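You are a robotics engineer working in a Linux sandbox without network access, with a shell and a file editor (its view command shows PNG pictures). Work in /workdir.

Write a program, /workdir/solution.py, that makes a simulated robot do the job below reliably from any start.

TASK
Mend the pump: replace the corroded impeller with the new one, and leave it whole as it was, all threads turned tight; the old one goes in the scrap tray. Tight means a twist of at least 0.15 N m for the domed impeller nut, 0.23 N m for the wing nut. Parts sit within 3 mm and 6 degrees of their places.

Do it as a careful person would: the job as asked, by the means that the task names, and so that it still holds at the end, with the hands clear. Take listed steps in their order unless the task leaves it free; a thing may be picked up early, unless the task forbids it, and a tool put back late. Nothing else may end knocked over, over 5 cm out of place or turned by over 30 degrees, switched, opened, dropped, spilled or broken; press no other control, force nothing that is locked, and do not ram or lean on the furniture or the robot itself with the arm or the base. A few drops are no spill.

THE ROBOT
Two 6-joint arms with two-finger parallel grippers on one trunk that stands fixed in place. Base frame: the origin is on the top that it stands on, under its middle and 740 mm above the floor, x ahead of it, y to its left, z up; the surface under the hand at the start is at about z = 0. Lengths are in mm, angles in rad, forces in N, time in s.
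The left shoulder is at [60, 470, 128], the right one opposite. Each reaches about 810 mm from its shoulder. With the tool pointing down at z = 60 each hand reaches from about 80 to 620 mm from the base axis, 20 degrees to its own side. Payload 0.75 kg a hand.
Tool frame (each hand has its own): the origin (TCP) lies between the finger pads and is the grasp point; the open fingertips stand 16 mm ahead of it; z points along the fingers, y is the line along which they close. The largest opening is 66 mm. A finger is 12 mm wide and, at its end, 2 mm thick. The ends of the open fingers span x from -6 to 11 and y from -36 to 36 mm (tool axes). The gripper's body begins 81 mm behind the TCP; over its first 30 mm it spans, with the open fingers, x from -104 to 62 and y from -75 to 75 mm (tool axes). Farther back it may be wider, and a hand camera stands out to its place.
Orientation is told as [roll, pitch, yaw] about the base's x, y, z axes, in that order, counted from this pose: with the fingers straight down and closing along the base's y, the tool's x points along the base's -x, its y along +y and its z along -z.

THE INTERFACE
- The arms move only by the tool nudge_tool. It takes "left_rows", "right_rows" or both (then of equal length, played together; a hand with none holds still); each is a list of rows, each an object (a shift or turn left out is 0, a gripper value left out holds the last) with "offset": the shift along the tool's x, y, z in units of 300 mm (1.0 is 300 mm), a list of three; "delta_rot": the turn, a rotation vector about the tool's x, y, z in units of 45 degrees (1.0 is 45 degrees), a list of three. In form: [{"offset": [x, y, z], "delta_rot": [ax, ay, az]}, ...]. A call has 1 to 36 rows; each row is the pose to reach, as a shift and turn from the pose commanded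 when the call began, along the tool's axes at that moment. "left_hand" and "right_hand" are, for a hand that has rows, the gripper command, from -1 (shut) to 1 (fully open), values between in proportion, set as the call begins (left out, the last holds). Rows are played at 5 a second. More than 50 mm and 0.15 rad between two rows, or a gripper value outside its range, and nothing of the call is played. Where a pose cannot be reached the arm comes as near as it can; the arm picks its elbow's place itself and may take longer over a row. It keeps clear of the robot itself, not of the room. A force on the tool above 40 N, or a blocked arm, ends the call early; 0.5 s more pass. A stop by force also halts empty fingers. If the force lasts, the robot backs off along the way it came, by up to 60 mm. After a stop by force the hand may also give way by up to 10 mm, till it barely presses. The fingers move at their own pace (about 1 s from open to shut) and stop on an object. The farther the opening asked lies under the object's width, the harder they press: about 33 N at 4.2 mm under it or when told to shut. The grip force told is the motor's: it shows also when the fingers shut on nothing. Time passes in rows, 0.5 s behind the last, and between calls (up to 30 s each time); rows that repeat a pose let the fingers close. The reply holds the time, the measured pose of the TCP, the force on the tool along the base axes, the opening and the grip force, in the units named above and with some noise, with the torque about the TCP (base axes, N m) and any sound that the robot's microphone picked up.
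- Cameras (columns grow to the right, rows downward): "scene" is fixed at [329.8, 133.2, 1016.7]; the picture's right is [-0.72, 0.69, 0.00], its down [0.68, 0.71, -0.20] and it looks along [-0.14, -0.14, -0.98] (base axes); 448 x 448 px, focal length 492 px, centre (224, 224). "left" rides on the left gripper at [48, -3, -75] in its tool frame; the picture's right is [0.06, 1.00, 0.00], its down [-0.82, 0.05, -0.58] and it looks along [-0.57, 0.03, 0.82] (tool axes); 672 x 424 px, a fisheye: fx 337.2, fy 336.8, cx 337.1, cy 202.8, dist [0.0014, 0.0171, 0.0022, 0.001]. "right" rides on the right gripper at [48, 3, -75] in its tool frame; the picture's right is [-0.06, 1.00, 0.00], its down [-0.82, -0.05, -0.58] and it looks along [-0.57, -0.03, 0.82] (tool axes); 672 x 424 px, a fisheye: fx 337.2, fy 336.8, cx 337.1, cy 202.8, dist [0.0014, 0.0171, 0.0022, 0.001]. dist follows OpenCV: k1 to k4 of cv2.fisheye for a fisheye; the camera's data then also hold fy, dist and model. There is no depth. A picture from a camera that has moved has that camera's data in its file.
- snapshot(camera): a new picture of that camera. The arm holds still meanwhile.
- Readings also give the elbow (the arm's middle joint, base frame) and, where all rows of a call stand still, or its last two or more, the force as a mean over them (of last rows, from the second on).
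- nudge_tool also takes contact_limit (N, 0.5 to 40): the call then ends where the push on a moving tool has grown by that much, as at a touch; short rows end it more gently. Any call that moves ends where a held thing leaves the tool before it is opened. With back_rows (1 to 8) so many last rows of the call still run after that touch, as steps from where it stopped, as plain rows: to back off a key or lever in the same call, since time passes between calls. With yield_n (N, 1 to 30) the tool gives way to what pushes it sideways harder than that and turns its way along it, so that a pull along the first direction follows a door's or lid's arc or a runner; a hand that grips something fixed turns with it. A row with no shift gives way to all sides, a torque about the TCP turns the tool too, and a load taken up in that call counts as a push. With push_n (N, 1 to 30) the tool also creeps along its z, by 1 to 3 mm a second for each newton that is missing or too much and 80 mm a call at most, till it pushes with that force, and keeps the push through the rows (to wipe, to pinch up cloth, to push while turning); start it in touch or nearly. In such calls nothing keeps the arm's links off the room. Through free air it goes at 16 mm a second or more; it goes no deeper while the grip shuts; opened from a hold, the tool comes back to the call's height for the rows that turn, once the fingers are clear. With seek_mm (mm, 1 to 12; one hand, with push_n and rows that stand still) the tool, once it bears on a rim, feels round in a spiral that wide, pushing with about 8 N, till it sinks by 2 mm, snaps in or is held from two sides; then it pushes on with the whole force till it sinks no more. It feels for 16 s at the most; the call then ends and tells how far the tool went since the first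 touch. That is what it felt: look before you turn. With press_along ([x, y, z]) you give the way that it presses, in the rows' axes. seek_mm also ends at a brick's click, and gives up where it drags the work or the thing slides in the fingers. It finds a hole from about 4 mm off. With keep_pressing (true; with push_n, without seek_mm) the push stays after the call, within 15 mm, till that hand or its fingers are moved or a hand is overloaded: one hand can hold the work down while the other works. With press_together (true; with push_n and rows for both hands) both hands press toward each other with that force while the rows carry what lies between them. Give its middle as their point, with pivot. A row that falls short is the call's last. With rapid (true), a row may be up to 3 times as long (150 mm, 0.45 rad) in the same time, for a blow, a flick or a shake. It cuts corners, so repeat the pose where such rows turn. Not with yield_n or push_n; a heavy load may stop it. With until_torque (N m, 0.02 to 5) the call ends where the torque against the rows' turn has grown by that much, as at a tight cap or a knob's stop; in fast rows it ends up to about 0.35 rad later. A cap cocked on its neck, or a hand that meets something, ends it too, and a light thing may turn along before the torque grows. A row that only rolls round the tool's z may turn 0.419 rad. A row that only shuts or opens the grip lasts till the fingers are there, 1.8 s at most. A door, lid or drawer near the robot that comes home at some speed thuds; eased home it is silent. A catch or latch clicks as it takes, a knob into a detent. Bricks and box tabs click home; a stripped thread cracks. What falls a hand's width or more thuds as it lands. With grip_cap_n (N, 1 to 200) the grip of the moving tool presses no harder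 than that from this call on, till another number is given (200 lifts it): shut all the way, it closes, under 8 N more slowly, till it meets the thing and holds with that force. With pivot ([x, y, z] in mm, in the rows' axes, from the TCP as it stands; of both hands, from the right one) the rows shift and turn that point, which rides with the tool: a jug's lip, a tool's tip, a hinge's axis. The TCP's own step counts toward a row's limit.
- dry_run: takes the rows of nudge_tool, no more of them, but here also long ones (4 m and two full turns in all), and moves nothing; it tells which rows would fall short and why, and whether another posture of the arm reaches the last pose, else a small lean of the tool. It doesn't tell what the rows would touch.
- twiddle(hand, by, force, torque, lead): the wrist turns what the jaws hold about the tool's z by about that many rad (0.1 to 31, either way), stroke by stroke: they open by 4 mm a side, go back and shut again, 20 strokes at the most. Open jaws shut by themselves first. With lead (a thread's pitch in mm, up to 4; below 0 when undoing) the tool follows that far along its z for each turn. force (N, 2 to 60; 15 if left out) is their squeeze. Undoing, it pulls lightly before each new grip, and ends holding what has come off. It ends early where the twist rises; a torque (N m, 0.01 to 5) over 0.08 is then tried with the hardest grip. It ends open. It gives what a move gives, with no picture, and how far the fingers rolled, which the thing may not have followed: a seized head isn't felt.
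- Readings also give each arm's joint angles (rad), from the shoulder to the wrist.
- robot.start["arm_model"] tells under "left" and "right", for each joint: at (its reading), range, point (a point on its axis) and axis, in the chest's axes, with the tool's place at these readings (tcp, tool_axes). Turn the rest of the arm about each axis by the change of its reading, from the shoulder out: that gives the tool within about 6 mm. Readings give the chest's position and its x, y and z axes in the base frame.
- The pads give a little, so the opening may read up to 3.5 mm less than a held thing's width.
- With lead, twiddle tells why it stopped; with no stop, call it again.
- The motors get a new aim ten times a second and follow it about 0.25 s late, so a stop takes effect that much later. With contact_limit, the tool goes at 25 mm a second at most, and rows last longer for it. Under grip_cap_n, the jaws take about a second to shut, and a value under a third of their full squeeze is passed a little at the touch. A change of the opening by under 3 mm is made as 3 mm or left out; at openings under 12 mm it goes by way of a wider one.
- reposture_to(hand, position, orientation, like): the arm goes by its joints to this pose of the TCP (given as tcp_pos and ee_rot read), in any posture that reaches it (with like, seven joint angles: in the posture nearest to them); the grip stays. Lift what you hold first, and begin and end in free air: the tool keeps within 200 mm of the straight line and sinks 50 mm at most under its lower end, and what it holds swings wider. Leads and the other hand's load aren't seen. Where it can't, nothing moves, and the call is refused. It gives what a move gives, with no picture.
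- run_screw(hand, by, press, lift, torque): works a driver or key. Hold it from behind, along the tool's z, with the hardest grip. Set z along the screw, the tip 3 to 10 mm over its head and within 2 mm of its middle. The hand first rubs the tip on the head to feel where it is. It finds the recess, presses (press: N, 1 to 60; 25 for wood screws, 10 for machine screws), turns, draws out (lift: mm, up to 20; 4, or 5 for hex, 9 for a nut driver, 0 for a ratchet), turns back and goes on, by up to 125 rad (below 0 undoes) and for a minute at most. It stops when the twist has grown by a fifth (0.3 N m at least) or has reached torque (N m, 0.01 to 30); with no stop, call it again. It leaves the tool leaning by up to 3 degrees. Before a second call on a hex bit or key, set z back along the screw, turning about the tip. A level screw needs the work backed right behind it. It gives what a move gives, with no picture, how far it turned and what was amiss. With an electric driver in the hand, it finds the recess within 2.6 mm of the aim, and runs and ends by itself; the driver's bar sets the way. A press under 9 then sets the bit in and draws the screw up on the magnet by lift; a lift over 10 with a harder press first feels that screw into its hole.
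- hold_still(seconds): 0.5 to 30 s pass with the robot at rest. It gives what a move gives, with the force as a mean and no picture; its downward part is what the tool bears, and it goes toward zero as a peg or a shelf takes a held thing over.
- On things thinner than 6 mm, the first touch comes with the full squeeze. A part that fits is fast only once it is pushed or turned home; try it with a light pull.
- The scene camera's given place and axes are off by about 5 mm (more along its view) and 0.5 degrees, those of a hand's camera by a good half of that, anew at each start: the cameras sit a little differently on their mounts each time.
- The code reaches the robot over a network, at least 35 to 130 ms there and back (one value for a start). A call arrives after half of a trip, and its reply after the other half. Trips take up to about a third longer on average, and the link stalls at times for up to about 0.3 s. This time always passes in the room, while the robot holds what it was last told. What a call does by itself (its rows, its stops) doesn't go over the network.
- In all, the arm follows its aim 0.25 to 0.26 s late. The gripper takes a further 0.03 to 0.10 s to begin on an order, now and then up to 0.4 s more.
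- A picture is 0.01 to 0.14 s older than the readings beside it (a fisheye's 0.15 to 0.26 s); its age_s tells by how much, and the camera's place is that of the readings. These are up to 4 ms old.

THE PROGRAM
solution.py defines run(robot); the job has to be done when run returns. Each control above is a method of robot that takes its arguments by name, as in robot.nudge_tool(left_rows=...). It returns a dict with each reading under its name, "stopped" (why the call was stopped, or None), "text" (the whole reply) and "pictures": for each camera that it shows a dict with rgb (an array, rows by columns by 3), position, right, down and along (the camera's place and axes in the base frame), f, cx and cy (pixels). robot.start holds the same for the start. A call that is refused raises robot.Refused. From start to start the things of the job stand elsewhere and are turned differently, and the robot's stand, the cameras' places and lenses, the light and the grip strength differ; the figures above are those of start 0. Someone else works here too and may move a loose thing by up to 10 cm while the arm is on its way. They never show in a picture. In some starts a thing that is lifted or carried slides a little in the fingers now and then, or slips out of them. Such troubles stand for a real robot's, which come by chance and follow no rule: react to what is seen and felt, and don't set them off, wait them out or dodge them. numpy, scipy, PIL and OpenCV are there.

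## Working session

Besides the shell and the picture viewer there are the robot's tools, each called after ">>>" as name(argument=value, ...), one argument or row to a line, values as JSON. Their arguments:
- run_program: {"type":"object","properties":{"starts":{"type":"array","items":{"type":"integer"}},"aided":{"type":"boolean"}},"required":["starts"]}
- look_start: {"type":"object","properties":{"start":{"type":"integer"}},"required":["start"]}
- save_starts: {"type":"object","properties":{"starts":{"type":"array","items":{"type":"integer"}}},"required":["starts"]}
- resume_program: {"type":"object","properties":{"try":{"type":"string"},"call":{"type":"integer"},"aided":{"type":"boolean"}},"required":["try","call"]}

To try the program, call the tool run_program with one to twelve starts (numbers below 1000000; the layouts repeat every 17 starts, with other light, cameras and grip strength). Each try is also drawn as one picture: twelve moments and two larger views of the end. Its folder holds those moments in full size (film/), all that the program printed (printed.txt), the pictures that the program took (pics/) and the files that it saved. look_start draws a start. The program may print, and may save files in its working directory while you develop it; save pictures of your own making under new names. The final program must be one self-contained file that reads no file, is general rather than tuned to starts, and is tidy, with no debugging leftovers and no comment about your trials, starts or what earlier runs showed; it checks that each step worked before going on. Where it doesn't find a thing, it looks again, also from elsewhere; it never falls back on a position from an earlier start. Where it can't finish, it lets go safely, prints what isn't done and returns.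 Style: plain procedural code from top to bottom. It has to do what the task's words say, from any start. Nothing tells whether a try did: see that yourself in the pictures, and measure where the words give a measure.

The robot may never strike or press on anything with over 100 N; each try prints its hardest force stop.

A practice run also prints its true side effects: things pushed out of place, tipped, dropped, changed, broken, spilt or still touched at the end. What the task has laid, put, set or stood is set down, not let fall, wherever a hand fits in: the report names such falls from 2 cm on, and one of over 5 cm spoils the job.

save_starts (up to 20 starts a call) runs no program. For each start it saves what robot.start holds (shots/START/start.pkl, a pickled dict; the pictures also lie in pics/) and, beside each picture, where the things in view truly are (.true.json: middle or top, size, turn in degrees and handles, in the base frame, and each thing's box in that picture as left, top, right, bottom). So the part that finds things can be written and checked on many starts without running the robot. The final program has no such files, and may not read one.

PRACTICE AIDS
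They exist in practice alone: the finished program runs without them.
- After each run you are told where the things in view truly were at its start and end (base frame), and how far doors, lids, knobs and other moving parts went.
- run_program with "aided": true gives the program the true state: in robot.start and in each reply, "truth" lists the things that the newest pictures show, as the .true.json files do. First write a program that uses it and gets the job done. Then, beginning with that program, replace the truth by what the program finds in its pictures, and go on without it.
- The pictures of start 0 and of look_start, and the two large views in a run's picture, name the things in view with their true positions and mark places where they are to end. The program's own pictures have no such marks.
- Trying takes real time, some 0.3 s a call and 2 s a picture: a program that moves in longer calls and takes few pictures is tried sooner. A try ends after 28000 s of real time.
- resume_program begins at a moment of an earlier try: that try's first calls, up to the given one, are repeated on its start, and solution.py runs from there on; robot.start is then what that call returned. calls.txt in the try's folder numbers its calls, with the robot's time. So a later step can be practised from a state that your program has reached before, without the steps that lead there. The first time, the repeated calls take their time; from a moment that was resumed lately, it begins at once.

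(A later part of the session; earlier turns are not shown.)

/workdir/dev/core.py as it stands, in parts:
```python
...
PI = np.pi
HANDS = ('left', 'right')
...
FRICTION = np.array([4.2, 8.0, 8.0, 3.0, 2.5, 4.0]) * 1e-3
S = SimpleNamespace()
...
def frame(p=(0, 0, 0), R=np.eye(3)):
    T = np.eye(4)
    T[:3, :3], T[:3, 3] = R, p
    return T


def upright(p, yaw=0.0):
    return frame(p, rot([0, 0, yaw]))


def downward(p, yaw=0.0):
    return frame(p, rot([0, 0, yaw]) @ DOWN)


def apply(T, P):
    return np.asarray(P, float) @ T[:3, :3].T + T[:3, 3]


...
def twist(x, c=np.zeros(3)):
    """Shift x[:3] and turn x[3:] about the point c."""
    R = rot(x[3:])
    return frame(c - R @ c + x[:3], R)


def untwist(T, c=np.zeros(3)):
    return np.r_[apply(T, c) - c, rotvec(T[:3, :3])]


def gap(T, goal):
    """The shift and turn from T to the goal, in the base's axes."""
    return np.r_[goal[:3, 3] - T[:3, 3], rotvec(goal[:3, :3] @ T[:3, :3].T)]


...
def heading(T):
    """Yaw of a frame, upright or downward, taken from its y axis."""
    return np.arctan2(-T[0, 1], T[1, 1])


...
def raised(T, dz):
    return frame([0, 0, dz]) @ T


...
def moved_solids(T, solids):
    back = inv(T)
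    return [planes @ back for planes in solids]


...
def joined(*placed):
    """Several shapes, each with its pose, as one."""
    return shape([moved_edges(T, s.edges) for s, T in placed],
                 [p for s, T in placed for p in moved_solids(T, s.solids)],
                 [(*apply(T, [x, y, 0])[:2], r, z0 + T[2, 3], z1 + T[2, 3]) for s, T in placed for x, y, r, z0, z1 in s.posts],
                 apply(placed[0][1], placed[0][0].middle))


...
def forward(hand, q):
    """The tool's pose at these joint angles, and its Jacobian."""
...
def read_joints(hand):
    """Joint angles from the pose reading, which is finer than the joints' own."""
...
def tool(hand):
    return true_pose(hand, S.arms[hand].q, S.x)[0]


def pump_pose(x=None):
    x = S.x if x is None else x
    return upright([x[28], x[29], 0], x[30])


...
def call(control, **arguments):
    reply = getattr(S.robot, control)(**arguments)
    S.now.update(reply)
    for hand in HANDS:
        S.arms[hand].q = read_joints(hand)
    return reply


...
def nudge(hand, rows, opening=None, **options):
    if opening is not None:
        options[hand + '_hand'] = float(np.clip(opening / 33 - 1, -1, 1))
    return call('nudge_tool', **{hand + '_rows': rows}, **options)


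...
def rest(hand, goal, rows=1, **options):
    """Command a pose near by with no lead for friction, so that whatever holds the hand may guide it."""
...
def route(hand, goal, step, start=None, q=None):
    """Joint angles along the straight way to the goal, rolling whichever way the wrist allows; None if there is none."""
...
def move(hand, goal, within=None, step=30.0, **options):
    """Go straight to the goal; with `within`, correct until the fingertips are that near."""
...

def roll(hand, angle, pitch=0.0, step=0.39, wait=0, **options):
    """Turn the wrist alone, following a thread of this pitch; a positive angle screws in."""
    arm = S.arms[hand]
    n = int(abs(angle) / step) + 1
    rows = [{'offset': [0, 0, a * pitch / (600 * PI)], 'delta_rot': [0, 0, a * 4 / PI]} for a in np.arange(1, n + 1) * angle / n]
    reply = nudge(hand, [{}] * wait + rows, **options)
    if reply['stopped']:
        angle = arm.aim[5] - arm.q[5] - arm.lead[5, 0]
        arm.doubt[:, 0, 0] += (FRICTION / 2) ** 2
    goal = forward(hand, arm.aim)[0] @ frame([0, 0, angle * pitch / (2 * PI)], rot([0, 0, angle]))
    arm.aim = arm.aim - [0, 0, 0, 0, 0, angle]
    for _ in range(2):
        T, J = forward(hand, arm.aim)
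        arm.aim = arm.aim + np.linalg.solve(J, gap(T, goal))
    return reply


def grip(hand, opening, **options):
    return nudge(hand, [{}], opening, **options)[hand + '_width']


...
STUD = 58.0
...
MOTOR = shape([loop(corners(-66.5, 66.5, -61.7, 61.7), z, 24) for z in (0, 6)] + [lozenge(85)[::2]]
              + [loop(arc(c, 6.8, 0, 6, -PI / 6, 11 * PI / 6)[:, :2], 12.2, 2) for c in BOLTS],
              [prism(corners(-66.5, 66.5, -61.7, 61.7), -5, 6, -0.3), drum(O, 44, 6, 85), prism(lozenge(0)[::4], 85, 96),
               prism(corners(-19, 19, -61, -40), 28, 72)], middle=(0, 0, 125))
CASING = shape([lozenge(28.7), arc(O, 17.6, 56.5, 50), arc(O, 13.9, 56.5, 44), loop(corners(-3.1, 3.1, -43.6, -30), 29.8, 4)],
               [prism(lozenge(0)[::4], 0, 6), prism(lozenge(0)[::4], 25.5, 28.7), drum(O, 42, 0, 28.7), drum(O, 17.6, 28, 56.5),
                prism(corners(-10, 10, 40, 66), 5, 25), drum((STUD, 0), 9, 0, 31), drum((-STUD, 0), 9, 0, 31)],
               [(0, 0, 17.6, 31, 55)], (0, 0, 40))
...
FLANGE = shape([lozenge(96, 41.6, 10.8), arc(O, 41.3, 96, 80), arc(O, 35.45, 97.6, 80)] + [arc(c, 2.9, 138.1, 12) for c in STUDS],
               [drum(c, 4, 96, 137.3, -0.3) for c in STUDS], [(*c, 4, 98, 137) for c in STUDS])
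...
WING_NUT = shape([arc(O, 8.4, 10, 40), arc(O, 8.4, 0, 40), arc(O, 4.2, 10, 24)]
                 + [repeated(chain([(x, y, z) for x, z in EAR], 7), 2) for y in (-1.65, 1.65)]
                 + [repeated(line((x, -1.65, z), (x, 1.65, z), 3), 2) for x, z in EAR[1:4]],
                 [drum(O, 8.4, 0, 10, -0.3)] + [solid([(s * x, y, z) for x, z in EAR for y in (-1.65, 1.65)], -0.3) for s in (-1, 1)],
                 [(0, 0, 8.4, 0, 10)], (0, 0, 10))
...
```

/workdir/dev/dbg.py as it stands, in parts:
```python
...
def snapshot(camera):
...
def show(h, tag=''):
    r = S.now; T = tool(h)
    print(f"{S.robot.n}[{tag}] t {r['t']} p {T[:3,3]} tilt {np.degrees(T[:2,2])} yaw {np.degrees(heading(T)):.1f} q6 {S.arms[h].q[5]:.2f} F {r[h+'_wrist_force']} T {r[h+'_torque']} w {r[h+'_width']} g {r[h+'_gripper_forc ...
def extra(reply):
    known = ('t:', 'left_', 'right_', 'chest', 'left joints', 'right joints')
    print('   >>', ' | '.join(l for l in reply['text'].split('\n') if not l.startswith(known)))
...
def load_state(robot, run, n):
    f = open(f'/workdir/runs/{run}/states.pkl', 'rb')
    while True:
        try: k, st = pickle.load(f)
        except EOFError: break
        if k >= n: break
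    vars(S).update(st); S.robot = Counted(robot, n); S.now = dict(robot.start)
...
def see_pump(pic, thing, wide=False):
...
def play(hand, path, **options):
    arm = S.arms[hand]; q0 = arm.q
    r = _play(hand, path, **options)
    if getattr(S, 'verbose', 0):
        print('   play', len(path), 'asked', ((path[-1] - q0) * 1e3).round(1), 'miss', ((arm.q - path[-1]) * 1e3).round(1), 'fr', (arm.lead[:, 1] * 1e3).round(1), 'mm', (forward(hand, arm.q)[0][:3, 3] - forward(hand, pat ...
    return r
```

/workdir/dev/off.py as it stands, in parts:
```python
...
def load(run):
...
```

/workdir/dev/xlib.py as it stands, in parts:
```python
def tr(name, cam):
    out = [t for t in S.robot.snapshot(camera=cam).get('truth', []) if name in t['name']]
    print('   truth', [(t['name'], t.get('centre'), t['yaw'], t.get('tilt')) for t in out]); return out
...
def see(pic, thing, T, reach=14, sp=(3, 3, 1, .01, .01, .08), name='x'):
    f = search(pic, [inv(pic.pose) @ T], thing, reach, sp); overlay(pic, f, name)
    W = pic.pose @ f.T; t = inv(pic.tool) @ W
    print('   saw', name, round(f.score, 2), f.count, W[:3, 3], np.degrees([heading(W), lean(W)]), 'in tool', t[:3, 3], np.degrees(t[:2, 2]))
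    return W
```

```bash
cd /workdir/dev; cat >> off.py <<'E'
def unpickle(f):
    f, out = open(f, 'rb'), []
    while True:
        try: out.append(pickle.load(f))
        except EOFError: return out
def calls(run):
    d = glob.glob(f'/workdir/runs/{run}*')[0]
    st = dict(unpickle(d + '/states.pkl'))
    return [(n, name, a, r, st.get(n)) for n, name, a, r in unpickle(d + '/replies.pkl')]
E
cat > /tmp/a.py <<'E'
import sys; sys.path.insert(0,'/workdir/dev')
from off import *
C=calls('019')
rows=[]
for n,name,a,r,st in C:
    if st is None or name!='nudge_tool': continue
    vars(S).update(st); arm=S.arms['left']
    T,J=forward('left',arm.q); W=np.r_[np.array(r['left_wrist_force'])*1e-3,r['left_torque']]
    rows.append((n,arm.aim-arm.q,J.T@W,arm.q, r['text']))
sel=[r for r in rows if 513<=r[0]<=524]
X=np.array([r[1] for r in sel]);Y=np.array([r[2] for r in sel])
for j in range(6):
    p=np.polyfit(X[:,j],Y[:,j],1); print(j,p,'zero at',-p[1]/p[0]*1e3,'res',np.std(Y[:,j]-np.polyval(p,X[:,j])))
for r in sel: print(r[0],r[1]*1e3,r[2])
print()
for r in rows:
    if 483<=r[0]<=488 or r[0]>526: print(r[0],r[1]*1e3,r[2])
print(rows[-3][4])
E
python /tmp/a.py
```

```text
0 [-56.72  -0.66] zero at -11.663428277524142 res 0.352860710396151
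1 [-164.31  -13.01] zero at -79.19634806354632 res 1.2918011117310992
2 [-184.14   -1.82] zero at -9.86635813624219 res 1.1133737463226878
3 [-51.06   1.  ] zero at 19.497159409704757 res 0.09005628438479693
4 [-78.46  -1.08] zero at -13.77448402109417 res 0.40887136271381924
5 [-6.83 -0.15] zero at -22.48304320937114 res 0.024835199814335723
513 [-10.38 -81.18 -10.82  18.31 -12.55 -17.93] [ 0.27  0.18  0.24 -0.04  0.   -0.07]
514 [  8.21 -78.87 -14.5   22.38  -9.9  -17.06] [-0.93  0.69  0.44 -0.19  0.02  0.02]
515 [-31.16 -80.9  -11.62  20.54 -11.89 -19.09] [ 0.6   0.17  0.43  0.1   0.17 -0.05]
516 [-11.   -60.32 -12.44  20.47 -11.72 -20.92] [ 0.11 -2.4  -0.55 -0.04  0.87 -0.03]
517 [ -10.59 -100.72  -12.2    19.62  -12.06  -20.38] [-0.11  4.02  1.92  0.01 -0.73 -0.02]
518 [-10.27 -76.66   2.22  19.64  -4.69 -20.19] [-0.38 -1.85 -2.74 -0.19 -0.91  0.  ]
519 [-10.64 -82.17 -29.87  19.71 -15.24 -22.38] [-0.29  3.59  3.03 -0.07  0.18  0.03]
520 [  0.36 -82.42  -9.48  37.85 -16.66 -21.86] [-1.12  0.44  0.29 -0.84 -0.06  0.  ]
521 [-21.72 -81.84 -10.02   1.64 -13.97 -20.82] [ 1.41  0.31  0.11  1.01 -0.02 -0.03]
522 [-11.7  -84.75  -5.06  22.34  18.28 -21.71] [-0.04  1.02 -3.   -0.18 -2.93 -0.01]
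523 [-11.21 -82.07  -9.    19.76 -56.16 -20.92] [-0.08 -2.08  2.31  0.01  3.06 -0.  ]
524 [-10.92 -81.84  -9.33  19.77 -16.05 -20.64] [ 0.05 -0.25  0.05  0.01  0.14 -0.02]

483 [ -5.76 -85.94  -4.19  18.44 -23.28 -10.8 ] [-0.11  0.12  0.6  -0.02  0.35 -0.04]
484 [-16.05 -59.67   2.31  21.63 -17.79 -29.14] [ 0.24 -0.67 -0.55  0.12 -0.03  0.05]
485 [ -6.06 -84.49  13.55  23.41 -24.41 -17.09] [-0.2   0.1  -0.68 -0.13 -0.55 -0.02]
486 [ -3.04 -62.61  -2.19  18.66 -30.76 -13.54] [ 0.08  0.05  0.61  0.03  0.42 -0.04]
487 [-11.88 -64.44  -4.4   17.25 -26.88 -26.19] [-0.03  0.29  0.9   0.05  0.49  0.02]
488 [-12.47 -86.37  12.18  17.38 -25.59 -22.48] [ 0.   -0.01 -0.81 -0.01 -0.59  0.04]
527 [-10.71 -80.91 -10.49  19.85 -14.3  -29.68] [-0.13 -0.7  -0.2  -0.06  0.27  0.06]
528 [-10.5  -81.1  -10.12  19.41 -14.78 -28.63] [-0.13  0.05 -0.16 -0.05 -0.21 -0.01]
529 [-10.52 -81.07 -10.16  19.45 -14.73 -27.66] [-0.03 -0.33 -0.13 -0.03  0.05  0.03]
530 [-10.04 -80.77 -10.79  18.96 -13.72 -28.33] [-0.01  0.08 -0.19  0.11 -0.26  0.1 ]
531 [-10.06 -80.75 -10.83  19.   -13.68 -27.36] [ 0.24 -0.4  -0.38  0.12 -0.09  0.05]
533 [-10.83 -81.01 -10.39  20.45 -13.82 -33.57] [-0.25 -0.31 -0.1  -0.04  0.11  0.08]
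534 [-10.87 -80.96 -10.47  20.53 -13.72 -31.63] [0.02 0.21 0.25 0.06 0.14 0.04]
535 [-10.74 -80.33 -11.21  20.26 -12.67 -29.61] [ 0.16 -0.26 -0.65  0.13 -0.37  0.03]
536 [-10.52 -80.39 -11.13  20.31 -12.65 -28.4 ] [ 0.62  0.03 -0.36  0.29 -0.31  0.04]
537 [-10.26 -80.76 -10.83  19.64 -12.58 -31.11] [ 0.24 -0.06  0.31  0.23  0.3   0.08]
538 [ -9.82 -80.62 -11.    18.73 -12.32 -28.49] [-0.13 -0.01  0.14 -0.04  0.18  0.04]
540 [ -9.92 -80.03 -11.71  18.94 -11.33 -33.66] [ 0.16 -0.18 -0.26  0.14 -0.08  0.02]
541 [ -9.96 -79.98 -11.78  19.02 -11.23 -31.71] [-0.11 -0.37 -0.51 -0.01 -0.06  0.05]
542 [ -9.75 -80.74 -10.62  18.44 -12.33 -26.33] [-0.01  0.28 -0.13  0.12 -0.23  0.06]
543 [ -9.8  -80.66 -10.72  18.56 -12.19 -23.41] [ 0.18 -0.05 -0.07  0.09 -0.06  0.04]
544 [ -9.91 -80.01 -11.86  18.78 -10.64 -31.5 ] [-0.37  0.06 -0.13 -0.06 -0.15  0.06]
545 [ -9.92 -79.99 -11.9   18.82 -10.59 -30.53] [-0.3  -0.28 -0.39 -0.17 -0.14  0.  ]
547 [ -9.93 -80.85 -10.59  18.7  -11.9  -26.33] [-0.51 -0.21 -0.22 -0.11 -0.09  0.03]
548 [ -9.97 -80.81 -10.66  18.78 -11.81 -24.38] [-0.1  -0.09 -0.05 -0.01 -0.05  0.04]
549 [ -9.51 -80.9  -10.4   17.69 -11.65 -33.52] [-0.12  0.02 -0.13  0.07 -0.1   0.06]
550 [ -9.84 -81.36  -9.77  18.37 -12.53 -30.96] [ 0.04 -0.05 -0.11  0.08  0.    0.08]
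551 [ -9.85 -79.96 -11.59  17.9  -10.14 -30.75] [-0.34 -0.26 -0.83 -0.08 -0.54  0.09]
552 [ -9.25 -80.75 -10.47  16.65 -11.65 -24.83] [ 0.44 -0.44 -0.44  0.18 -0.12  0.03]
554 [ -9.48 -80.92 -10.49  17.13 -11.64 -36.97] [-0.2  -0.21 -0.63  0.05 -0.41  0.14]
555 [ -9.95 -81.2  -10.13  18.1  -12.18 -32.61] [-0.09 -0.26 -0.19 -0.07 -0.08  0.05]
556 [ -9.25 -81.44  -9.65  16.15 -12.9  -36.32] [-0.3  -0.29 -0.15 -0.03  0.02  0.19]
557 [ -9.73 -81.7   -9.33  17.14 -13.38 -33.96] [-0.11 -0.36 -0.03  0.11  0.06  0.13]
558 [ -9.26 -81.26  -9.81  16.17 -12.68 -37.19] [-0.08 -0.26 -0.17  0.12  0.01  0.2 ]
559 [ -9.35 -81.14  -9.97  16.37 -12.46 -32.33] [ 0.41 -0.17 -0.2   0.39 -0.03  0.08]
561 [ -9.55 -81.02 -10.12  15.55 -15.67 -34.15] [-0.69  0.05  0.19 -0.24  0.14  0.25]
562 [-10.12 -81.04 -10.12  16.73 -15.7  -29.92] [ 0.32 -0.4  -0.37  0.2  -0.02  0.06]
563 [ -9.25 -80.13 -11.36  15.56 -18.44 -38.72] [-0.81 -0.04  0.73 -0.14  0.54  0.29]
564 [ -9.05 -81.05 -10.12  15.76 -20.51 -31.48] [ 0.19 -0.18  0.19  0.09  0.24  0.14]
565 [ -9.1  -80.61 -11.21  17.85 -24.75 -38.78] [-0.5  -1.88  0.51 -0.05  1.34  0.25]
566 [ -9.09 -80.47 -11.41  18.32 -24.36 -29.86] [-0.06 -0.98  0.4   0.11  0.87  0.11]
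568 [ -8.69 -79.18 -12.91  19.74 -26.86 -41.77] [-0.03 -2.17  1.12  0.2   1.91  0.23]
569 [ -8.63 -78.72 -13.57  20.23 -26.31 -32.81] [ 0.04 -1.67  0.2   0.22  1.1   0.11]
570 [ -6.04 -79.11 -12.38  18.63 -32.02 -43.12] [-0.6  -1.77  1.92 -0.13  2.31  0.25]
571 [ -5.82 -78.69 -12.98  19.3  -31.41 -32.04] [-0.79 -1.66  0.57 -0.31  1.44  0.13]
572 [ -5.24 -79.35 -12.67  21.91 -30.38 -43.18] [-0.72 -1.34  1.17 -0.13  1.73  0.36]
573 [ -5.2  -79.24 -12.82  22.32 -30.04 -36.22] [-0.59 -1.    0.96 -0.12  1.4   0.21]
575 [ -2.54 -77.75 -15.06  21.22 -27.27 -37.79] [-1.04 -0.69  1.33 -0.38  1.31  0.23]
576 [ -2.47 -77.67 -15.17  21.56 -26.99 -31.78] [-0.75 -0.16  1.78 -0.3   1.43  0.17]
577 [ -0.39 -77.79 -14.36  24.44 -29.21 -37.47] [-0.79  0.04  1.12 -0.28  0.86  0.21]
578 [ -0.26 -77.76 -14.41  24.68 -29.01 -33.39] [-0.65  0.02  1.49 -0.17  1.15  0.15]
579 [  2.68 -79.16 -12.68  25.39 -28.97 -42.87] [-1.32 -0.2   1.07 -0.44  0.99  0.18]
580 [  2.6  -79.07 -12.81  25.55 -28.8  -39.98] [-1.04 -0.22  1.53 -0.36  1.29  0.15]
582 [  5.15 -78.94 -12.53  29.38 -25.59 -41.33] [-1.76  0.04  1.15 -0.71  0.92  0.18]
583 [  5.07 -78.78 -12.42  29.53 -25.72 -38.43] [-1.14 -0.24  1.2  -0.46  1.03  0.12]
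584 [ 17.13 -74.62  -9.7   35.17 -27.62 -21.  ] [-0.08 -0.22  0.15 -0.02  0.23 -0.02]
585 [ 17.13 -74.62  -9.7   35.17 -27.62 -21.  ] [-0.16 -0.25 -0.04 -0.04  0.08  0.01]
t: 960.8
left_tcp_pos: [176.4, 82.8, 148.2]
left_ee_rot: [-0.026, 0.066, -2.445]
left_wrist_force: [1.0, 5.4, 0.4]
left_mean force: [1.75, 5.16, 0.79]
left_torque: [0.03, -0.01, 0.12]
left_width: 15.1
left_gripper_force: 31.9
left_joint angles: [1.304, 0.209, 0.0, 1.567, -0.051, 1.415, -1.133]
left_elbow: [92.0, 354.1, 408.9]
right_tcp_pos: [156.1, -330.7, 305.4]
right_ee_rot: [0.012, -0.049, -0.007]
right_wrist_force: [0.0, 0.6, -0.3]
right_mean force: [-0.2, -0.3, 0.11]
right_torque: [-0.01, 0.01, -0.04]
right_width: 45.4
right_gripper_force: 0.0
right_joint angles: [1.009, -0.607, 0.0, 1.85, -0.035, 1.862, 1.004]
right_elbow: [-4.9, -573.3, 407.8]
left joints allow a turn about the tool's z of: [1.92, -4.189]
chest position: [0.1, -0.0, 128.0]
chest axes: [[1.0, 0.0, 0.0], [0.0, 1.0, 0.0], [0.0, 0.0, 1.0]]
```

```bash
cd /workdir; python - <<'E'
s=open('dev/core.py').read()
i=s.index('def roll('); j=s.index('def grip(')
s=s[:i]+'''def roll(hand, angle, pitch=0.0, step=0.39, wait=0, about=0.0, **options):
    """Roll the tool about a line `about` mm along its x, following a thread of this pitch; a positive angle screws in."""
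    arm = S.arms[hand]
    n = int(abs(angle) / step) + 1
    turned = lambda a: twist(np.array([0, 0, a * pitch / (2 * PI), 0, 0, a]), np.array([about, 0, 0]))
    rows = [{'offset': (turned(a)[:3, 3] / 300).tolist(), 'delta_rot': [0, 0, a * 4 / PI]} for a in np.arange(1, n + 1) * angle / n]
    reply = nudge(hand, [{}] * wait + rows, **options)
    if reply['stopped']:
        angle = arm.aim[5] - arm.q[5] - arm.lead[5, 0]
        arm.doubt[:, 0, 0] += (FRICTION / 2) ** 2
    goal = forward(hand, arm.aim)[0] @ turned(angle)
    arm.aim = arm.aim - [0, 0, 0, 0, 0, angle]
    for _ in range(2):
        T, J = forward(hand, arm.aim)
        arm.aim = arm.aim + np.linalg.solve(J, gap(T, goal))
    return reply


'''+s[j:]
open('dev/core.py','w').write(s)
E
cat > dev/x12.py <<'E'
def run(robot):
    load_state(robot, '018_start6', 479)
    for h in HANDS: S.arms[h].q = read_joints(h)
    h = 'left'; S.tag = 'dome'; arm = S.arms[h]
    grip(h, 34)
    c = np.array([161.45, 68.6, 0])
    def relearn():
        arm.doubt[:, 0, 0] += 0.01 ** 2
        for d in ((0, 0, 175), (10, 0, 165), (0, 10, 175), (-10, 0, 165)):
            move(h, downward(c + d, 0.6), opening=34)
    def take(x, z, yaw=.6):
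        G = downward(c + [0, 0, z], yaw) @ frame([-x, 0, 0])
        move(h, raised(G, 8), opening=34); move(h, G, within=.5, step=8); rest(h, G, 5, opening=0); show(h, f'grip x {x} z {z}'); return tool(h)
    def turn(a, x, T, step=.1):
        roll(h, a, 0, step=step, about=x); r = S.now
        print('   turn', a, 'walk', (apply(inv(tool(h)) @ T, [x, 0, 0]) - [x, 0, 0]), 'lag', round((arm.aim[5] - arm.q[5] - arm.lead[5, 0]) * 1e3, 1), 'F', r[h + '_wrist_force'], 'Tz', r[h + '_torque'][2], 'w', r[h + '_width'], 'yaw', round(np.degrees(heading(tool(h))), 1))
    relearn()
    T = take(0, 146); turn(1.5, 0, T, .3); tr('dome', h); grip(h, 34)
    for x, z in ((3, 146), (0, 146), (5, 146), (3, 148)):
        for rep in range(2):
            T = take(x, z)
            for k in range(3):
                turn(.4, x, T); tr('dome', h)
            grip(h, 34)
        T = take(3, 146)
        for k in range(3):
            turn(-.3, 3, T); tr('dome', h)
        grip(h, 34)
    T = take(0, 146)
    r = call('twiddle', hand=h, by=3, force=33, torque=.25, lead=1.25); show(h, 'twiddle'); extra(r); tr('dome', h)
    r = call('twiddle', hand=h, by=3, force=33, torque=.5, lead=1.25); show(h, 'twiddle'); extra(r); tr('dome', h)
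E
cat dev/core.py dev/dbg.py dev/xlib.py dev/x12.py > solution.py
```

```text
(no output)
```

>>> resume_program(
  try="018_start6",
  call=479,
  aided=true,
)

```text
start 6: the program ran to its end; ended at 1090 s after 169 calls; force stops 0; side effects: none; picture: runs/020_start6/film.png
truly, at the start (base frame, mm): new impeller middle [174.0, -48.0, 10.0], turned 167.0 degrees; blue pump casing middle [172.0, 70.0, 125.0], turned -90.0 degrees; domed impeller nut middle [160.0, 70.0, 136.0], turned -90.0 degrees; wing nut middle [160.0, 128.0, 138.0], turned -90.0 degrees; wing nut middle [160.0, 12.0, 138.0], turned -90.0 degrees; scrap top [111.0, -201.0, 4.0], turned -68.0 degrees; pump leaflet middle [416.0, 44.0, 133.0], turned -89.0 degrees; twenty tooth gear middle [400.0, 350.0, 10.0], turned -82.0 degrees; scrap tray middle [111.0, -201.0, 16.0], turned -68.0 degrees
truly, at the end (base frame, mm): new impeller middle [160.0, 70.0, 117.0], turned -97.0 degrees; blue pump casing middle [196.0, 273.0, 29.0], turned -90.0 degrees; domed impeller nut middle [160.0, 70.0, 136.0], turned -10.0 degrees; wing nut middle [36.0, 232.0, 11.0], turned -100.0 degrees; wing nut middle [87.0, 198.0, 11.0], turned -100.0 degrees; corroded impeller middle [-66.0, 249.0, 10.0], turned -90.0 degrees; scrap top [111.0, -201.0, 4.0], turned -68.0 degrees; pump leaflet middle [416.0, 44.0, 133.0], turned -89.0 degrees; scrap tray middle [111.0, -201.0, 16.0], turned -68.0 degrees; twenty tooth gear middle [400.0, 350.0, 10.0], turned -82.0 degrees
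.4 walk [ 3.08 -0.42  0.12] lag -16.3 F [1.9, -1.0, 0.0] Tz 0.3 w 18.7 yaw 12.7
   truth [('domed impeller nut', [160.0, 70.0, 136.0], -7.0, 0)]
   turn 0.4 walk [ 4.96 -0.6   0.2 ] lag -21.0 F [1.6, -5.9, 0.8] Tz 0.31 w 18.7 yaw -9.8
   truth [('domed impeller nut', [160.0, 70.0, 136.0], -8.0, 0)]
   turn 0.4 walk [ 7.35 -0.67 -0.21] lag -14.3 F [3.8, -10.3, -1.7] Tz 0.25 w 18.4 yaw -33.0
   truth [('domed impeller nut', [160.0, 70.0, 136.0], -8.0, 0)]
616[grip x 3 z 148] t 1018.7 p [163.73  69.91 147.32] tilt [ 0.02 -0.09] yaw 34.6 q6 2.00 F [-0.3, -1.1, 0.5] T [-0.1, -0.06, 0.0] w 18.7 g 32.0 
   turn 0.4 walk [ 3.42 -0.53  0.01] lag -17.5 F [1.0, -1.4, -0.2] Tz 0.29 w 18.7 yaw 12.9
   truth [('domed impeller nut', [160.0, 70.0, 136.0], -9.0, 0)]
   turn 0.4 walk [ 5.57 -0.61  0.07] lag -18.0 F [2.6, -6.6, 0.1] Tz 0.28 w 18.7 yaw -10.0
   truth [('domed impeller nut', [160.0, 70.0, 136.0], -9.0, 0)]
   turn 0.4 walk [ 7.02 -0.77  0.07] lag -19.0 F [2.7, -10.3, -2.1] Tz 0.38 w 18.4 yaw -32.8
   truth [('domed impeller nut', [160.0, 70.0, 136.0], -9.0, 0)]
630[grip x 3 z 146] t 1034.7 p [163.56  69.99 146.97] tilt [-0.27 -0.27] yaw 34.4 q6 1.99 F [0.2, 0.1, 0.4] T [0.07, 0.02, 0.0] w 18.7 g 31.7 
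   turn -0.3 walk [ 0.37  0.12 -0.14] lag 14.3 F [-0.4, -0.1, 0.4] Tz -0.25 w 18.7 yaw 50.7
   truth [('domed impeller nut', [160.0, 70.0, 136.0], -9.0, 0)]
   turn -0.3 walk [-1.44  0.23  0.12] lag 14.0 F [-0.3, -1.1, 0.7] Tz -0.21 w 18.7 yaw 67.8
   truth [('domed impeller nut', [160.0, 70.0, 136.0], -9.0, 0)]
   turn -0.3 walk [-1.41  0.37  0.12] lag 17.1 F [0.7, -1.0, 0.5] Tz -0.24 w 18.7 yaw 85.0
   truth [('domed impeller nut', [160.0, 70.0, 136.0], -8.0, 0)]
644[grip x 0 z 146] t 1049.0 p [160.75  68.37 147.  ] tilt [-0.04  0.08] yaw 34.1 q6 2.00 F [0.0, -0.2, 0.2] T [0.1, 0.03, -0.01] w 18.7 g 32.0 
645[twiddle] t 1062.6 p [155.38  69.03 146.99] tilt [-0.69  0.53] yaw -13.5 q6 1.17 F [1.0, -1.6, 1.1] T [-0.03, 0.01, -0.02] w 30.6 g 0.1 the twist at the wrist rose to the torque asked for
   >> fingers rolled: 0.733 | strokes: 2 | stopped: the twist at the wrist rose to the torque asked for
   truth [('domed impeller nut', [160.0, 70.0, 136.0], -9.0, 0)]
647[twiddle] t 1090.3 p [152.53  78.3  151.78] tilt [-1.7   1.62] yaw -44.1 q6 0.63 F [-0.2, 0.4, 2.5] T [-0.02, -0.01, -0.01] w 0.0 g 24.9 the grip shut on nothing
   >> fingers rolled: 1.326 | strokes: 2 | stopped: the grip shut on nothing
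   truth [('domed impeller nut', [160.0, 70.0, 136.0], -10.0, 0)]
```

```bash
cd /workdir; cut -c1-400 runs/020_start6/printed.txt | sed 's/domed impeller nut//' | awk '/truth/{printf "%s\n",$0;next}{printf "\n%s",$0}' | grep -v '^$'
```

```text
490[grip x 0 z 146] t 872.9 p [161.47  68.46 145.8 ] tilt [-0.02  0.04] yaw 34.4 q6 2.00 F [0.3, 0.0, 0.2] T [0.01, 0.0, -0.01] w 18.7 g 32.6 
   turn 1.5 walk [ 0.07  0.06 -0.19] lag -13.3 F [0.4, 0.1, 0.6] Tz 0.07 w 18.7 yaw -50.8   truth [('', [160.0, 70.0, 137.0], 28.0, 0)]
499[grip x 3 z 146] t 885.7 p [164.34  70.41 146.91] tilt [ 0.08 -0.07] yaw 34.2 q6 1.99 F [0.6, 0.5, 0.4] T [0.11, 0.04, -0.04] w 18.7 g 32.3 
   turn 0.4 walk [-0.04 -0.06 -0.07] lag -12.4 F [1.1, -1.3, -0.5] Tz 0.1 w 18.7 yaw 12.2   truth [('', [160.0, 70.0, 136.0], 6.0, 0)]
   turn 0.4 walk [0.39 0.23 0.07] lag -16.1 F [-0.5, -1.8, 0.2] Tz 0.27 w 18.7 yaw -10.4   truth [('', [160.0, 70.0, 136.0], -4.0, 0)]
   turn 0.4 walk [-0.1   0.27  0.18] lag -16.1 F [-1.3, 0.0, -0.7] Tz 0.25 w 18.7 yaw -33.3   truth [('', [160.0, 70.0, 136.0], -5.0, 0)]
511[grip x 3 z 146] t 899.8 p [164.13  70.51 146.4 ] tilt [ 0.13 -0.03] yaw 34.2 q6 1.99 F [-0.7, 0.2, 1.0] T [0.08, 0.04, 0.01] w 18.7 g 32.2 
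   turn 0.4 walk [ 2.48 -0.06  0.53] lag -9.8 F [0.8, -1.3, 0.1] Tz 0.3 w 18.7 yaw 12.3   truth [('', [160.0, 70.0, 136.0], -6.0, 0)]
   turn 0.4 walk [3.96 0.04 0.53] lag -13.8 F [1.6, -1.5, 1.1] Tz 0.23 w 18.7 yaw -10.3   truth [('', [160.0, 70.0, 136.0], -6.0, 0)]
   turn 0.4 walk [7.55 0.21 0.26] lag -17.2 F [3.4, -8.2, 0.9] Tz 0.27 w 18.4 yaw -32.9   truth [('', [160.0, 70.0, 136.0], -7.0, 0)]
521[grip x 3 z 146] t 911.9 p [163.74  70.21 144.99] tilt [-0.1   0.16] yaw 34.3 q6 1.99 F [0.2, 1.8, 1.1] T [0.06, 0.06, 0.0] w 18.7 g 31.7 
   turn -0.3 walk [-0.55  0.12 -0.23] lag 19.0 F [-0.6, 0.2, 0.6] Tz -0.23 w 18.7 yaw 50.4   truth [('', [160.0, 70.0, 136.0], -6.0, 0)]
   turn -0.3 walk [-0.96  0.19  0.16] lag 10.5 F [-1.3, 0.2, 0.5] Tz -0.09 w 18.7 yaw 68.1   truth [('', [160.0, 70.0, 136.0], 10.0, 0)]
   turn -0.3 walk [-1.04  0.28  0.16] lag 10.0 F [0.2, -1.4, 1.2] Tz -0.03 w 18.7 yaw 85.4   truth [('', [160.0, 70.0, 137.0], 27.0, 0)]
533[grip x 0 z 146] t 924.7 p [161.36  68.56 146.27] tilt [-0.03  0.24] yaw 34.2 q6 2.00 F [-0.2, 0.3, -0.3] T [0.09, 0.08, 0.02] w 18.7 g 31.7 
   turn 0.4 walk [ 0.    0.   -0.09] lag -13.9 F [-0.2, 0.6, 2.1] Tz 0.08 w 18.7 yaw 12.2   truth [('', [160.0, 70.0, 136.0], 6.0, 0)]
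   turn 0.4 walk [-0.89  0.16  0.02] lag -13.1 F [-2.3, 1.9, 2.6] Tz 0.29 w 18.7 yaw -10.8   truth [('', [160.0, 70.0, 136.0], -4.0, 0)]
   turn 0.4 walk [-4.19  0.45  0.  ] lag -17.8 F [-3.6, 6.7, 3.6] Tz 0.25 w 18.4 yaw -33.6   truth [('', [160.0, 70.0, 136.0], -6.0, 0)]
547[grip x 0 z 146] t 940.9 p [162.09  68.96 143.7 ] tilt [0.   0.03] yaw 34.2 q6 2.00 F [0.6, -2.5, -2.8] T [0.02, 0.0, 0.03] w 18.7 g 32.1 
   turn 0.4 walk [2.66 0.24 0.29] lag -14.9 F [1.9, -2.4, 0.1] Tz 0.26 w 18.7 yaw 12.8   truth [('', [160.0, 70.0, 136.0], -7.0, 0)]
   turn 0.4 walk [2.96 0.25 0.77] lag -15.0 F [1.6, -5.1, 0.7] Tz 0.24 w 18.7 yaw -10.1   truth [('', [160.0, 70.0, 136.0], -7.0, 0)]
   turn 0.4 walk [0.23 0.71 1.04] lag -11.8 F [0.6, -2.1, -0.4] Tz 0.2 w 18.7 yaw -33.5   truth [('', [160.0, 70.0, 136.0], -8.0, 0)]
559[grip x 3 z 146] t 955.0 p [164.26  70.6  145.12] tilt [-0.12  0.  ] yaw 34.6 q6 1.99 F [0.9, -1.3, -0.5] T [0.16, 0.07, 0.01] w 18.7 g 31.9 
   turn -0.3 walk [-0.03 -0.01 -0.02] lag 21.1 F [0.5, -1.2, -0.2] Tz -0.22 w 18.7 yaw 50.6   truth [('', [160.0, 70.0, 136.0], -7.0, 0)]
   turn -0.3 walk [-1.14 -0.32  0.05] lag 22.6 F [0.4, -1.6, -0.5] Tz -0.24 w 18.7 yaw 67.5   truth [('', [160.0, 70.0, 136.0], -7.0, 0)]
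   turn -0.3 walk [-1.67 -0.41 -0.03] lag 19.5 F [1.2, -2.5, 0.3] Tz -0.25 w 18.7 yaw 84.9   truth [('', [160.0, 70.0, 136.0], -6.0, 0)]
573[grip x 5 z 146] t 969.5 p [165.89  71.68 144.88] tilt [-0.03  0.18] yaw 34.1 q6 1.98 F [0.4, 0.0, 1.8] T [0.13, 0.1, 0.0] w 18.7 g 32.3 
   turn 0.4 walk [1.91 0.13 0.34] lag -13.3 F [1.3, -1.9, -0.2] Tz 0.33 w 18.7 yaw 12.5   truth [('', [160.0, 70.0, 136.0], -6.0, 0)]
   turn 0.4 walk [2.37 0.42 1.08] lag -12.0 F [0.2, -2.3, 0.0] Tz 0.23 w 18.7 yaw -10.5   truth [('', [160.0, 70.0, 136.0], -7.0, 0)]
   turn 0.4 walk [5.26 0.23 1.07] lag -15.0 F [2.6, -9.4, -0.6] Tz 0.26 w 18.4 yaw -33.0   truth [('', [160.0, 70.0, 136.0], -7.0, 0)]
586[grip x 5 z 146] t 984.1 p [165.71  71.45 147.34] tilt [-0.24 -0.11] yaw 34.5 q6 1.99 F [-0.2, -1.7, 3.6] T [0.14, 0.13, -0.03] w 18.7 g 31.8 
   turn 0.4 walk [ 2.15 -0.12 -0.21] lag -20.0 F [0.8, -2.5, -0.9] Tz 0.31 w 18.7 yaw 12.9   truth [('', [160.0, 70.0, 136.0], -8.0, 0)]
   turn 0.4 walk [ 3.85 -0.24 -0.1 ] lag -16.3 F [1.3, -2.5, 0.3] Tz 0.25 w 18.7 yaw -10.1   truth [('', [160.0, 70.0, 136.0], -8.0, 0)]
   turn 0.4 walk [ 5.34 -0.3  -0.26] lag -14.5 F [1.0, -5.9, 0.7] Tz 0.22 w 18.4 yaw -33.1   truth [('', [160.0, 70.0, 136.0], -8.0, 0)]
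596[grip x 3 z 146] t 996.2 p [163.74  70.42 144.81] tilt [-0.01 -0.05] yaw 34.5 q6 1.99 F [-0.8, 0.0, 0.5] T [-0.01, -0.02, 0.04] w 18.7 g 31.7 
   turn -0.3 walk [-0.64  0.32  0.17] lag 18.5 F [0.1, -0.6, 0.0] Tz -0.24 w 18.7 yaw 50.4   truth [('', [160.0, 70.0, 136.0], -8.0, 0)]
   turn -0.3 walk [-1.62  0.12 -0.  ] lag 14.6 F [0.9, -1.3, 0.7] Tz -0.21 w 18.7 yaw 67.8   truth [('', [160.0, 70.0, 136.0], -8.0, 0)]
   turn -0.3 walk [-1.64  0.1  -0.03] lag 17.1 F [0.3, -1.8, 0.1] Tz -0.21 w 18.7 yaw 84.9   truth [('', [160.0, 70.0, 136.0], -7.0, 0)]
606[grip x 3 z 148] t 1006.6 p [163.72  70.01 147.3 ] tilt [-0.01  0.04] yaw 34.6 q6 2.00 F [-0.3, -1.1, -0.2] T [0.09, 0.06, 0.01] w 18.7 g 31.8 
   turn 0.4 walk [ 3.08 -0.42  0.12] lag -16.3 F [1.9, -1.0, 0.0] Tz 0.3 w 18.7 yaw 12.7   truth [('', [160.0, 70.0, 136.0], -7.0, 0)]
   turn 0.4 walk [ 4.96 -0.6   0.2 ] lag -21.0 F [1.6, -5.9, 0.8] Tz 0.31 w 18.7 yaw -9.8   truth [('', [160.0, 70.0, 136.0], -8.0, 0)]
   turn 0.4 walk [ 7.35 -0.67 -0.21] lag -14.3 F [3.8, -10.3, -1.7] Tz 0.25 w 18.4 yaw -33.0   truth [('', [160.0, 70.0, 136.0], -8.0, 0)]
616[grip x 3 z 148] t 1018.7 p [163.73  69.91 147.32] tilt [ 0.02 -0.09] yaw 34.6 q6 2.00 F [-0.3, -1.1, 0.5] T [-0.1, -0.06, 0.0] w 18.7 g 32.0 
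   turn 0.4 walk [ 3.42 -0.53  0.01] lag -17.5 F [1.0, -1.4, -0.2] Tz 0.29 w 18.7 yaw 12.9   truth [('', [160.0, 70.0, 136.0], -9.0, 0)]
   turn 0.4 walk [ 5.57 -0.61  0.07] lag -18.0 F [2.6, -6.6, 0.1] Tz 0.28 w 18.7 yaw -10.0   truth [('', [160.0, 70.0, 136.0], -9.0, 0)]
   turn 0.4 walk [ 7.02 -0.77  0.07] lag -19.0 F [2.7, -10.3, -2.1] Tz 0.38 w 18.4 yaw -32.8   truth [('', [160.0, 70.0, 136.0], -9.0, 0)]
630[grip x 3 z 146] t 1034.7 p [163.56  69.99 146.97] tilt [-0.27 -0.27] yaw 34.4 q6 1.99 F [0.2, 0.1, 0.4] T [0.07, 0.02, 0.0] w 18.7 g 31.7 
   turn -0.3 walk [ 0.37  0.12 -0.14] lag 14.3 F [-0.4, -0.1, 0.4] Tz -0.25 w 18.7 yaw 50.7   truth [('', [160.0, 70.0, 136.0], -9.0, 0)]
   turn -0.3 walk [-1.44  0.23  0.12] lag 14.0 F [-0.3, -1.1, 0.7] Tz -0.21 w 18.7 yaw 67.8   truth [('', [160.0, 70.0, 136.0], -9.0, 0)]
   turn -0.3 walk [-1.41  0.37  0.12] lag 17.1 F [0.7, -1.0, 0.5] Tz -0.24 w 18.7 yaw 85.0   truth [('', [160.0, 70.0, 136.0], -8.0, 0)]
644[grip x 0 z 146] t 1049.0 p [160.75  68.37 147.  ] tilt [-0.04  0.08] yaw 34.1 q6 2.00 F [0.0, -0.2, 0.2] T [0.1, 0.03, -0.01] w 18.7 g 32.0 
645[twiddle] t 1062.6 p [155.38  69.03 146.99] tilt [-0.69  0.53] yaw -13.5 q6 1.17 F [1.0, -1.6, 1.1] T [-0.03, 0.01, -0.02] w 30.6 g 0.1 the twist at the wrist rose to the torque asked for
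   >> fingers rolled: 0.733 | strokes: 2 | stopped: the twist at the wrist rose to the torque asked for   truth [('', [160.0, 70.0, 136.0], -9.0, 0)]
647[twiddle] t 1090.3 p [152.53  78.3  151.78] tilt [-1.7   1.62] yaw -44.1 q6 0.63 F [-0.2, 0.4, 2.5] T [-0.02, -0.01, -0.01] w 0.0 g 24.9 the grip shut on nothing
   >> fingers rolled: 1.326 | strokes: 2 | stopped: the grip shut on nothing   truth [('', [160.0, 70.0, 136.0], -10.0, 0)]
```

```bash
cd /workdir
cat > dev/x13.py <<'E'
def run(robot):
    load_state(robot, '018_start6', 479)
    for h in HANDS: S.arms[h].q = read_joints(h)
    h = 'left'; S.tag = 'dome'; arm = S.arms[h]
    grip(h, 34)
    c = np.array([161.45, 68.6, 0])
    arm.doubt[:, 0, 0] += 0.01 ** 2
    for d in ((0, 0, 175), (10, 0, 165), (0, 10, 175), (-10, 0, 165)):
        move(h, downward(c + d, 0.6), opening=34)
    G = downward(c + [0, 0, 146.5], .6); move(h, G, within=.5, step=8); rest(h, G, 5, opening=0); roll(h, 2.4, 0, step=.2); grip(h, 34); tr('dome', h)
    move(h, raised(G, 45), opening=55)
    OPEN = joined((MOTOR, frame()), (FLANGE, frame()))
    see_pump(snapshot(h), OPEN)
    S.tag = 'casing'
    C = upright([188, 272, 0], -PI / 2)
    move(h, downward([188, 272, 190], 0)); move(h, downward([188, 272, 85], 0) @ frame([-8, 0, 0]), within=1); W = see(snapshot(h), CASING, C, name='casing')
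    C = upright([*W[:2, 3], 0], heading(W))
    G = downward(C[:3, 3] + [0, 0, 51], heading(C) + PI / 2)
    move(h, raised(G, 22), within=1); W = see(snapshot(h), CASING, C, name='casing'); C = upright([*W[:2, 3], 0], heading(W))
    G = downward(C[:3, 3] + [0, 0, 51], heading(C) + PI / 2)
    move(h, G, within=.7, step=8); show(h, 'down')
    rest(h, G, 5, opening=0); show(h, 'grip'); W = see(snapshot(h), CASING, C, name='casing'); held = inv(tool(h)) @ W
    arm.doubt[1:5, 0, 0] += 0.008 ** 2
    move(h, raised(G, 60)); show(h, 'up'); move(h, raised(G, 175)); show(h, 'up')
    W = see(snapshot(h), CASING, tool(h) @ held, sp=(2, 2, 2, .05, .05, .03), name='held'); held = inv(tool(h)) @ W; tr('casing', h)
    seat = lambda z: pump_pose() @ frame([0, 0, z]) @ inv(held)
    move(h, seat(170), within=.7); pic = snapshot(h)
    W = see(pic, CASING, tool(h) @ held, sp=(2, 2, 2, .03, .03, .03), name='held'); held = inv(tool(h)) @ W
    pic.blocks += moved_solids(inv(pic.pose) @ W, CASING.solids); see_pump(pic, OPEN); tr('casing', h)
    move(h, seat(150), within=.5, step=6); show(h, 'over'); pic = snapshot(h)
    W = see(pic, CASING, tool(h) @ held, sp=(2, 2, 2, .03, .03, .03), name='held'); held = inv(tool(h)) @ W; tr('casing', h)
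    pic.blocks += moved_solids(inv(pic.pose) @ W, CASING.solids); see_pump(pic, OPEN); print(untwist(inv(pump_pose()) @ pic.tool @ held) * [1, 1, 1, 57, 57, 57])
    move(h, seat(142), within=.4, step=4); print(untwist(inv(pump_pose()) @ tool(h) @ held) * [1, 1, 1, 57, 57, 57])
    for z in (132, 122, 112, 102, 92):
        play(h, route(h, seat(z), 3), free=False); show(h, f'push {z}'); e = untwist(inv(pump_pose()) @ tool(h) @ held) * [1, 1, 1, 57, 57, 57]; print(e); tr('casing', h)
        if e[2] > z + 5: break
    snapshot(h)
    if e[2] > 99: return
    rest(h, tool(h), 5, opening=55); move(h, raised(tool(h), 40)); tr('casing', h)
    CLOSED = joined((MOTOR, frame()), (CASING, frame([0, 0, 96])))
    see_pump(snapshot(h), CLOSED)
    S.tag = 'wing'
    for p, side in (((39.5, 232), 1), ((90.5, 198), -1)):
        N = upright([*p, 0], np.radians(-100)); yaw = np.radians(80)
        move(h, downward([*p, 200], yaw), opening=36); move(h, downward([*p, 50], yaw), within=1); W = see(snapshot(h), WING_NUT, N, name='wing')
        yaw = heading(W) + PI
        G = downward([*W[:2, 3], 19], yaw)
        move(h, G, within=.7, step=8); show(h, 'down')
        rest(h, G, 5, opening=0); show(h, 'grip'); W = see(snapshot(h), WING_NUT, W, name='wing'); held = inv(tool(h)) @ W
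        arm.doubt[1:5, 0, 0] += 0.003 ** 2
        c = apply(pump_pose(), [side * STUD, 0, 0])
        move(h, raised(G, 175)); move(h, downward(c + [0, 0, 185], 1.2)); pic = snapshot(h)
        W = see(pic, WING_NUT, tool(h) @ held, sp=(2, 2, 2, .03, .03, .03), name='held'); held = inv(tool(h)) @ W; see_pump(pic, CLOSED)
        off = held[:3, 3]; print('off', off, np.degrees(held[:2, 2]))
        seat = lambda z: downward(apply(pump_pose(), [side * STUD, 0, z]), 1.2) @ frame(-off)
        move(h, seat(148), within=.5); pic = snapshot(h); see(pic, WING_NUT, tool(h) @ held, sp=(2, 2, 2, .03, .03, .03), name='held'); see_pump(pic, CLOSED)
        move(h, seat(141), within=.4, step=6); show(h, 'over'); print(apply(inv(pump_pose()) @ tool(h), off))
        play(h, route(h, seat(130), 3), free=False); show(h, 'push'); print(apply(inv(pump_pose()) @ tool(h), off)); tr('wing', h)
        roll(h, PI, 1.25, step=.2); show(h, 'st1'); print(apply(inv(pump_pose()) @ tool(h), off))
        T = tool(h); play(h, route(h, raised(T, 3), 3) * 2, free=False); show(h, f'pull {tool(h)[2, 3] - T[2, 3]:.1f}')
        if tool(h)[2, 3] - T[2, 3] > 1.5: return
        rest(h, T, 2)
        z0 = T[2, 3]
        for k in range(1, 12):
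            roll(h, -PI, wait=3, opening=41)
            G = downward(apply(pump_pose(), [side * STUD, 0, z0 - .625 * (k - 1)]), 1.2)
            rest(h, G, 5, opening=0); show(h, 'grip')
            roll(h, PI if k < 11 else 2.6, 1.25); show(h, f'st{k + 1}')
        tr('wing', h)
        for k in range(16):
            roll(h, .12, 0, step=.1); show(h, f'turn{k}'); tr('wing', h)
            if S.now[h + '_torque'][2] > .55 or abs(S.now[h + '_width'] - 15.6) > 4: break
        grip(h, 41); snapshot(h); move(h, raised(tool(h), 50)); tr('wing', h)
E
cat dev/core.py dev/dbg.py dev/xlib.py dev/x13.py > solution.py
```

```text
(no output)
```

>>> resume_program(
  try="018_start6",
  call=479,
  aided=true,
)

```text
start 6: the program crashed; ended at 932 s after 68 calls; force stops 0; side effects: none; picture: runs/021_start6/film.png
truly, at the start (base frame, mm): new impeller middle [174.0, -48.0, 10.0], turned 167.0 degrees; blue pump casing middle [172.0, 70.0, 125.0], turned -90.0 degrees; domed impeller nut middle [160.0, 70.0, 136.0], turned -90.0 degrees; wing nut middle [160.0, 128.0, 138.0], turned -90.0 degrees; wing nut middle [160.0, 12.0, 138.0], turned -90.0 degrees; scrap top [111.0, -201.0, 4.0], turned -68.0 degrees; pump leaflet middle [416.0, 44.0, 133.0], turned -89.0 degrees; twenty tooth gear middle [400.0, 350.0, 10.0], turned -82.0 degrees; scrap tray middle [111.0, -201.0, 16.0], turned -68.0 degrees
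truly, at the end (base frame, mm): new impeller middle [160.0, 70.0, 117.0], turned -96.0 degrees; blue pump casing middle [172.0, 71.0, 125.0], turned -90.0 degrees; domed impeller nut middle [160.0, 70.0, 136.0], turned -5.0 degrees; wing nut middle [36.0, 232.0, 11.0], turned -100.0 degrees; wing nut middle [87.0, 198.0, 11.0], turned -100.0 degrees; corroded impeller middle [-66.0, 249.0, 10.0], turned -90.0 degrees; scrap top [111.0, -201.0, 4.0], turned -68.0 degrees; pump leaflet middle [416.0, 44.0, 133.0], turned -89.0 degrees; scrap tray middle [111.0, -201.0, 16.0], turned -68.0 degrees; twenty tooth gear middle [400.0, 350.0, 10.0], turned -82.0 degrees
'blue pump casing', [170.0, 71.0, 198.0], -90.0, 0)]
525[over] t 915.0 p [161.    69.11 200.47] tilt [ 0.21 -0.2 ] yaw -0.6 q6 1.39 F [0.1, 1.2, -2.0] T [0.02, 0.0, -0.01] w 35.3 g 31.6 
   saw held 0.62 231 [160.29  69.05 148.98] [-90.81   0.14] in tool [ 0.65  0.23 51.45] [-0.3  -0.24]
   truth [('blue pump casing', [170.0, 70.0, 177.0], -90.0, 0)]
pump fit 0.61 57 [-0.35  0.29  0.19 -0.07  0.    0.02]
[ -0.16  -1.16 148.94  -0.16   0.09  -0.14]
[  0.12  -0.28 142.47   0.16  -0.07   0.28]
533[push 132] t 922.4 p [162.2   69.54 183.29] tilt [ 0.28 -0.37] yaw -0.3 q6 1.39 F [0.0, -0.8, -1.4] T [0.04, 0.02, 0.03] w 35.3 g 31.5 
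[ -0.56   0.37 131.8   -0.05  -0.1    0.19]
   truth [('blue pump casing', [172.0, 71.0, 160.0], -90.0, 0)]
535[push 122] t 923.8 p [161.8   69.78 174.71] tilt [ 0.42 -0.59] yaw -0.5 q6 1.39 F [-0.3, -1.4, -1.5] T [0.0, 0.0, -0.02] w 35.3 g 32.3 
[ -0.6    0.1  123.22   0.09  -0.32   0.03]
   truth [('blue pump casing', [172.0, 71.0, 152.0], -90.0, 1)]
537[push 112] t 925.3 p [161.93  69.82 164.84] tilt [ 0.57 -0.87] yaw -0.5 q6 1.39 F [0.3, -0.5, -2.5] T [0.04, 0.03, 0.03] w 35.3 g 32.0 
[ -0.39   0.36 113.35   0.24  -0.6   -0.  ]
   truth [('blue pump casing', [172.0, 71.0, 142.0], -90.0, 1)]
539[push 102] t 926.8 p [161.45  70.06 155.98] tilt [ 0.71 -1.15] yaw -0.6 q6 1.39 F [0.7, -2.1, -1.7] T [-0.03, 0.0, 0.01] w 35.3 g 31.5 
[ -0.38   0.   104.49   0.39  -0.87  -0.05]
   truth [('blue pump casing', [171.0, 71.0, 133.0], -90.0, 1)]
541[push 92] t 928.4 p [161.81  69.86 149.13] tilt [ 0.51 -1.28] yaw -0.7 q6 1.39 F [0.5, -1.5, 3.6] T [0.29, 0.01, -0.03] w 35.3 g 31.5 
[-0.06  0.19 97.64  0.19 -1.01 -0.17]
   truth [('blue pump casing', [172.0, 71.0, 126.0], -90.0, 1)]
   truth [('blue pump casing', [172.0, 71.0, 125.0], -90.0, 0)]
pump fit 0.67 305 [-0.37  0.06 -0.05 -0.49 -0.16 -0.08]
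Traceback (most recent call last):
  File "solution.py", line 776, in run
    move(h, downward([*p, 200], yaw), opening=36); move(h, downward([*p, 50], yaw), within=1); W = see(snapshot(h), WING_NUT, N, name='wing')
    ~~~~^^^^^^^^^^^^^^^^^^^^^^^^^^^^^^^^^^^^^^^^^
  File "solution.py", line 535, in move
    raise Failed(f'the {hand} arm cannot reach {goal[:3, 3].round()}')
<run_path>.Failed: the left arm cannot reach [ 40. 232. 200.]
```

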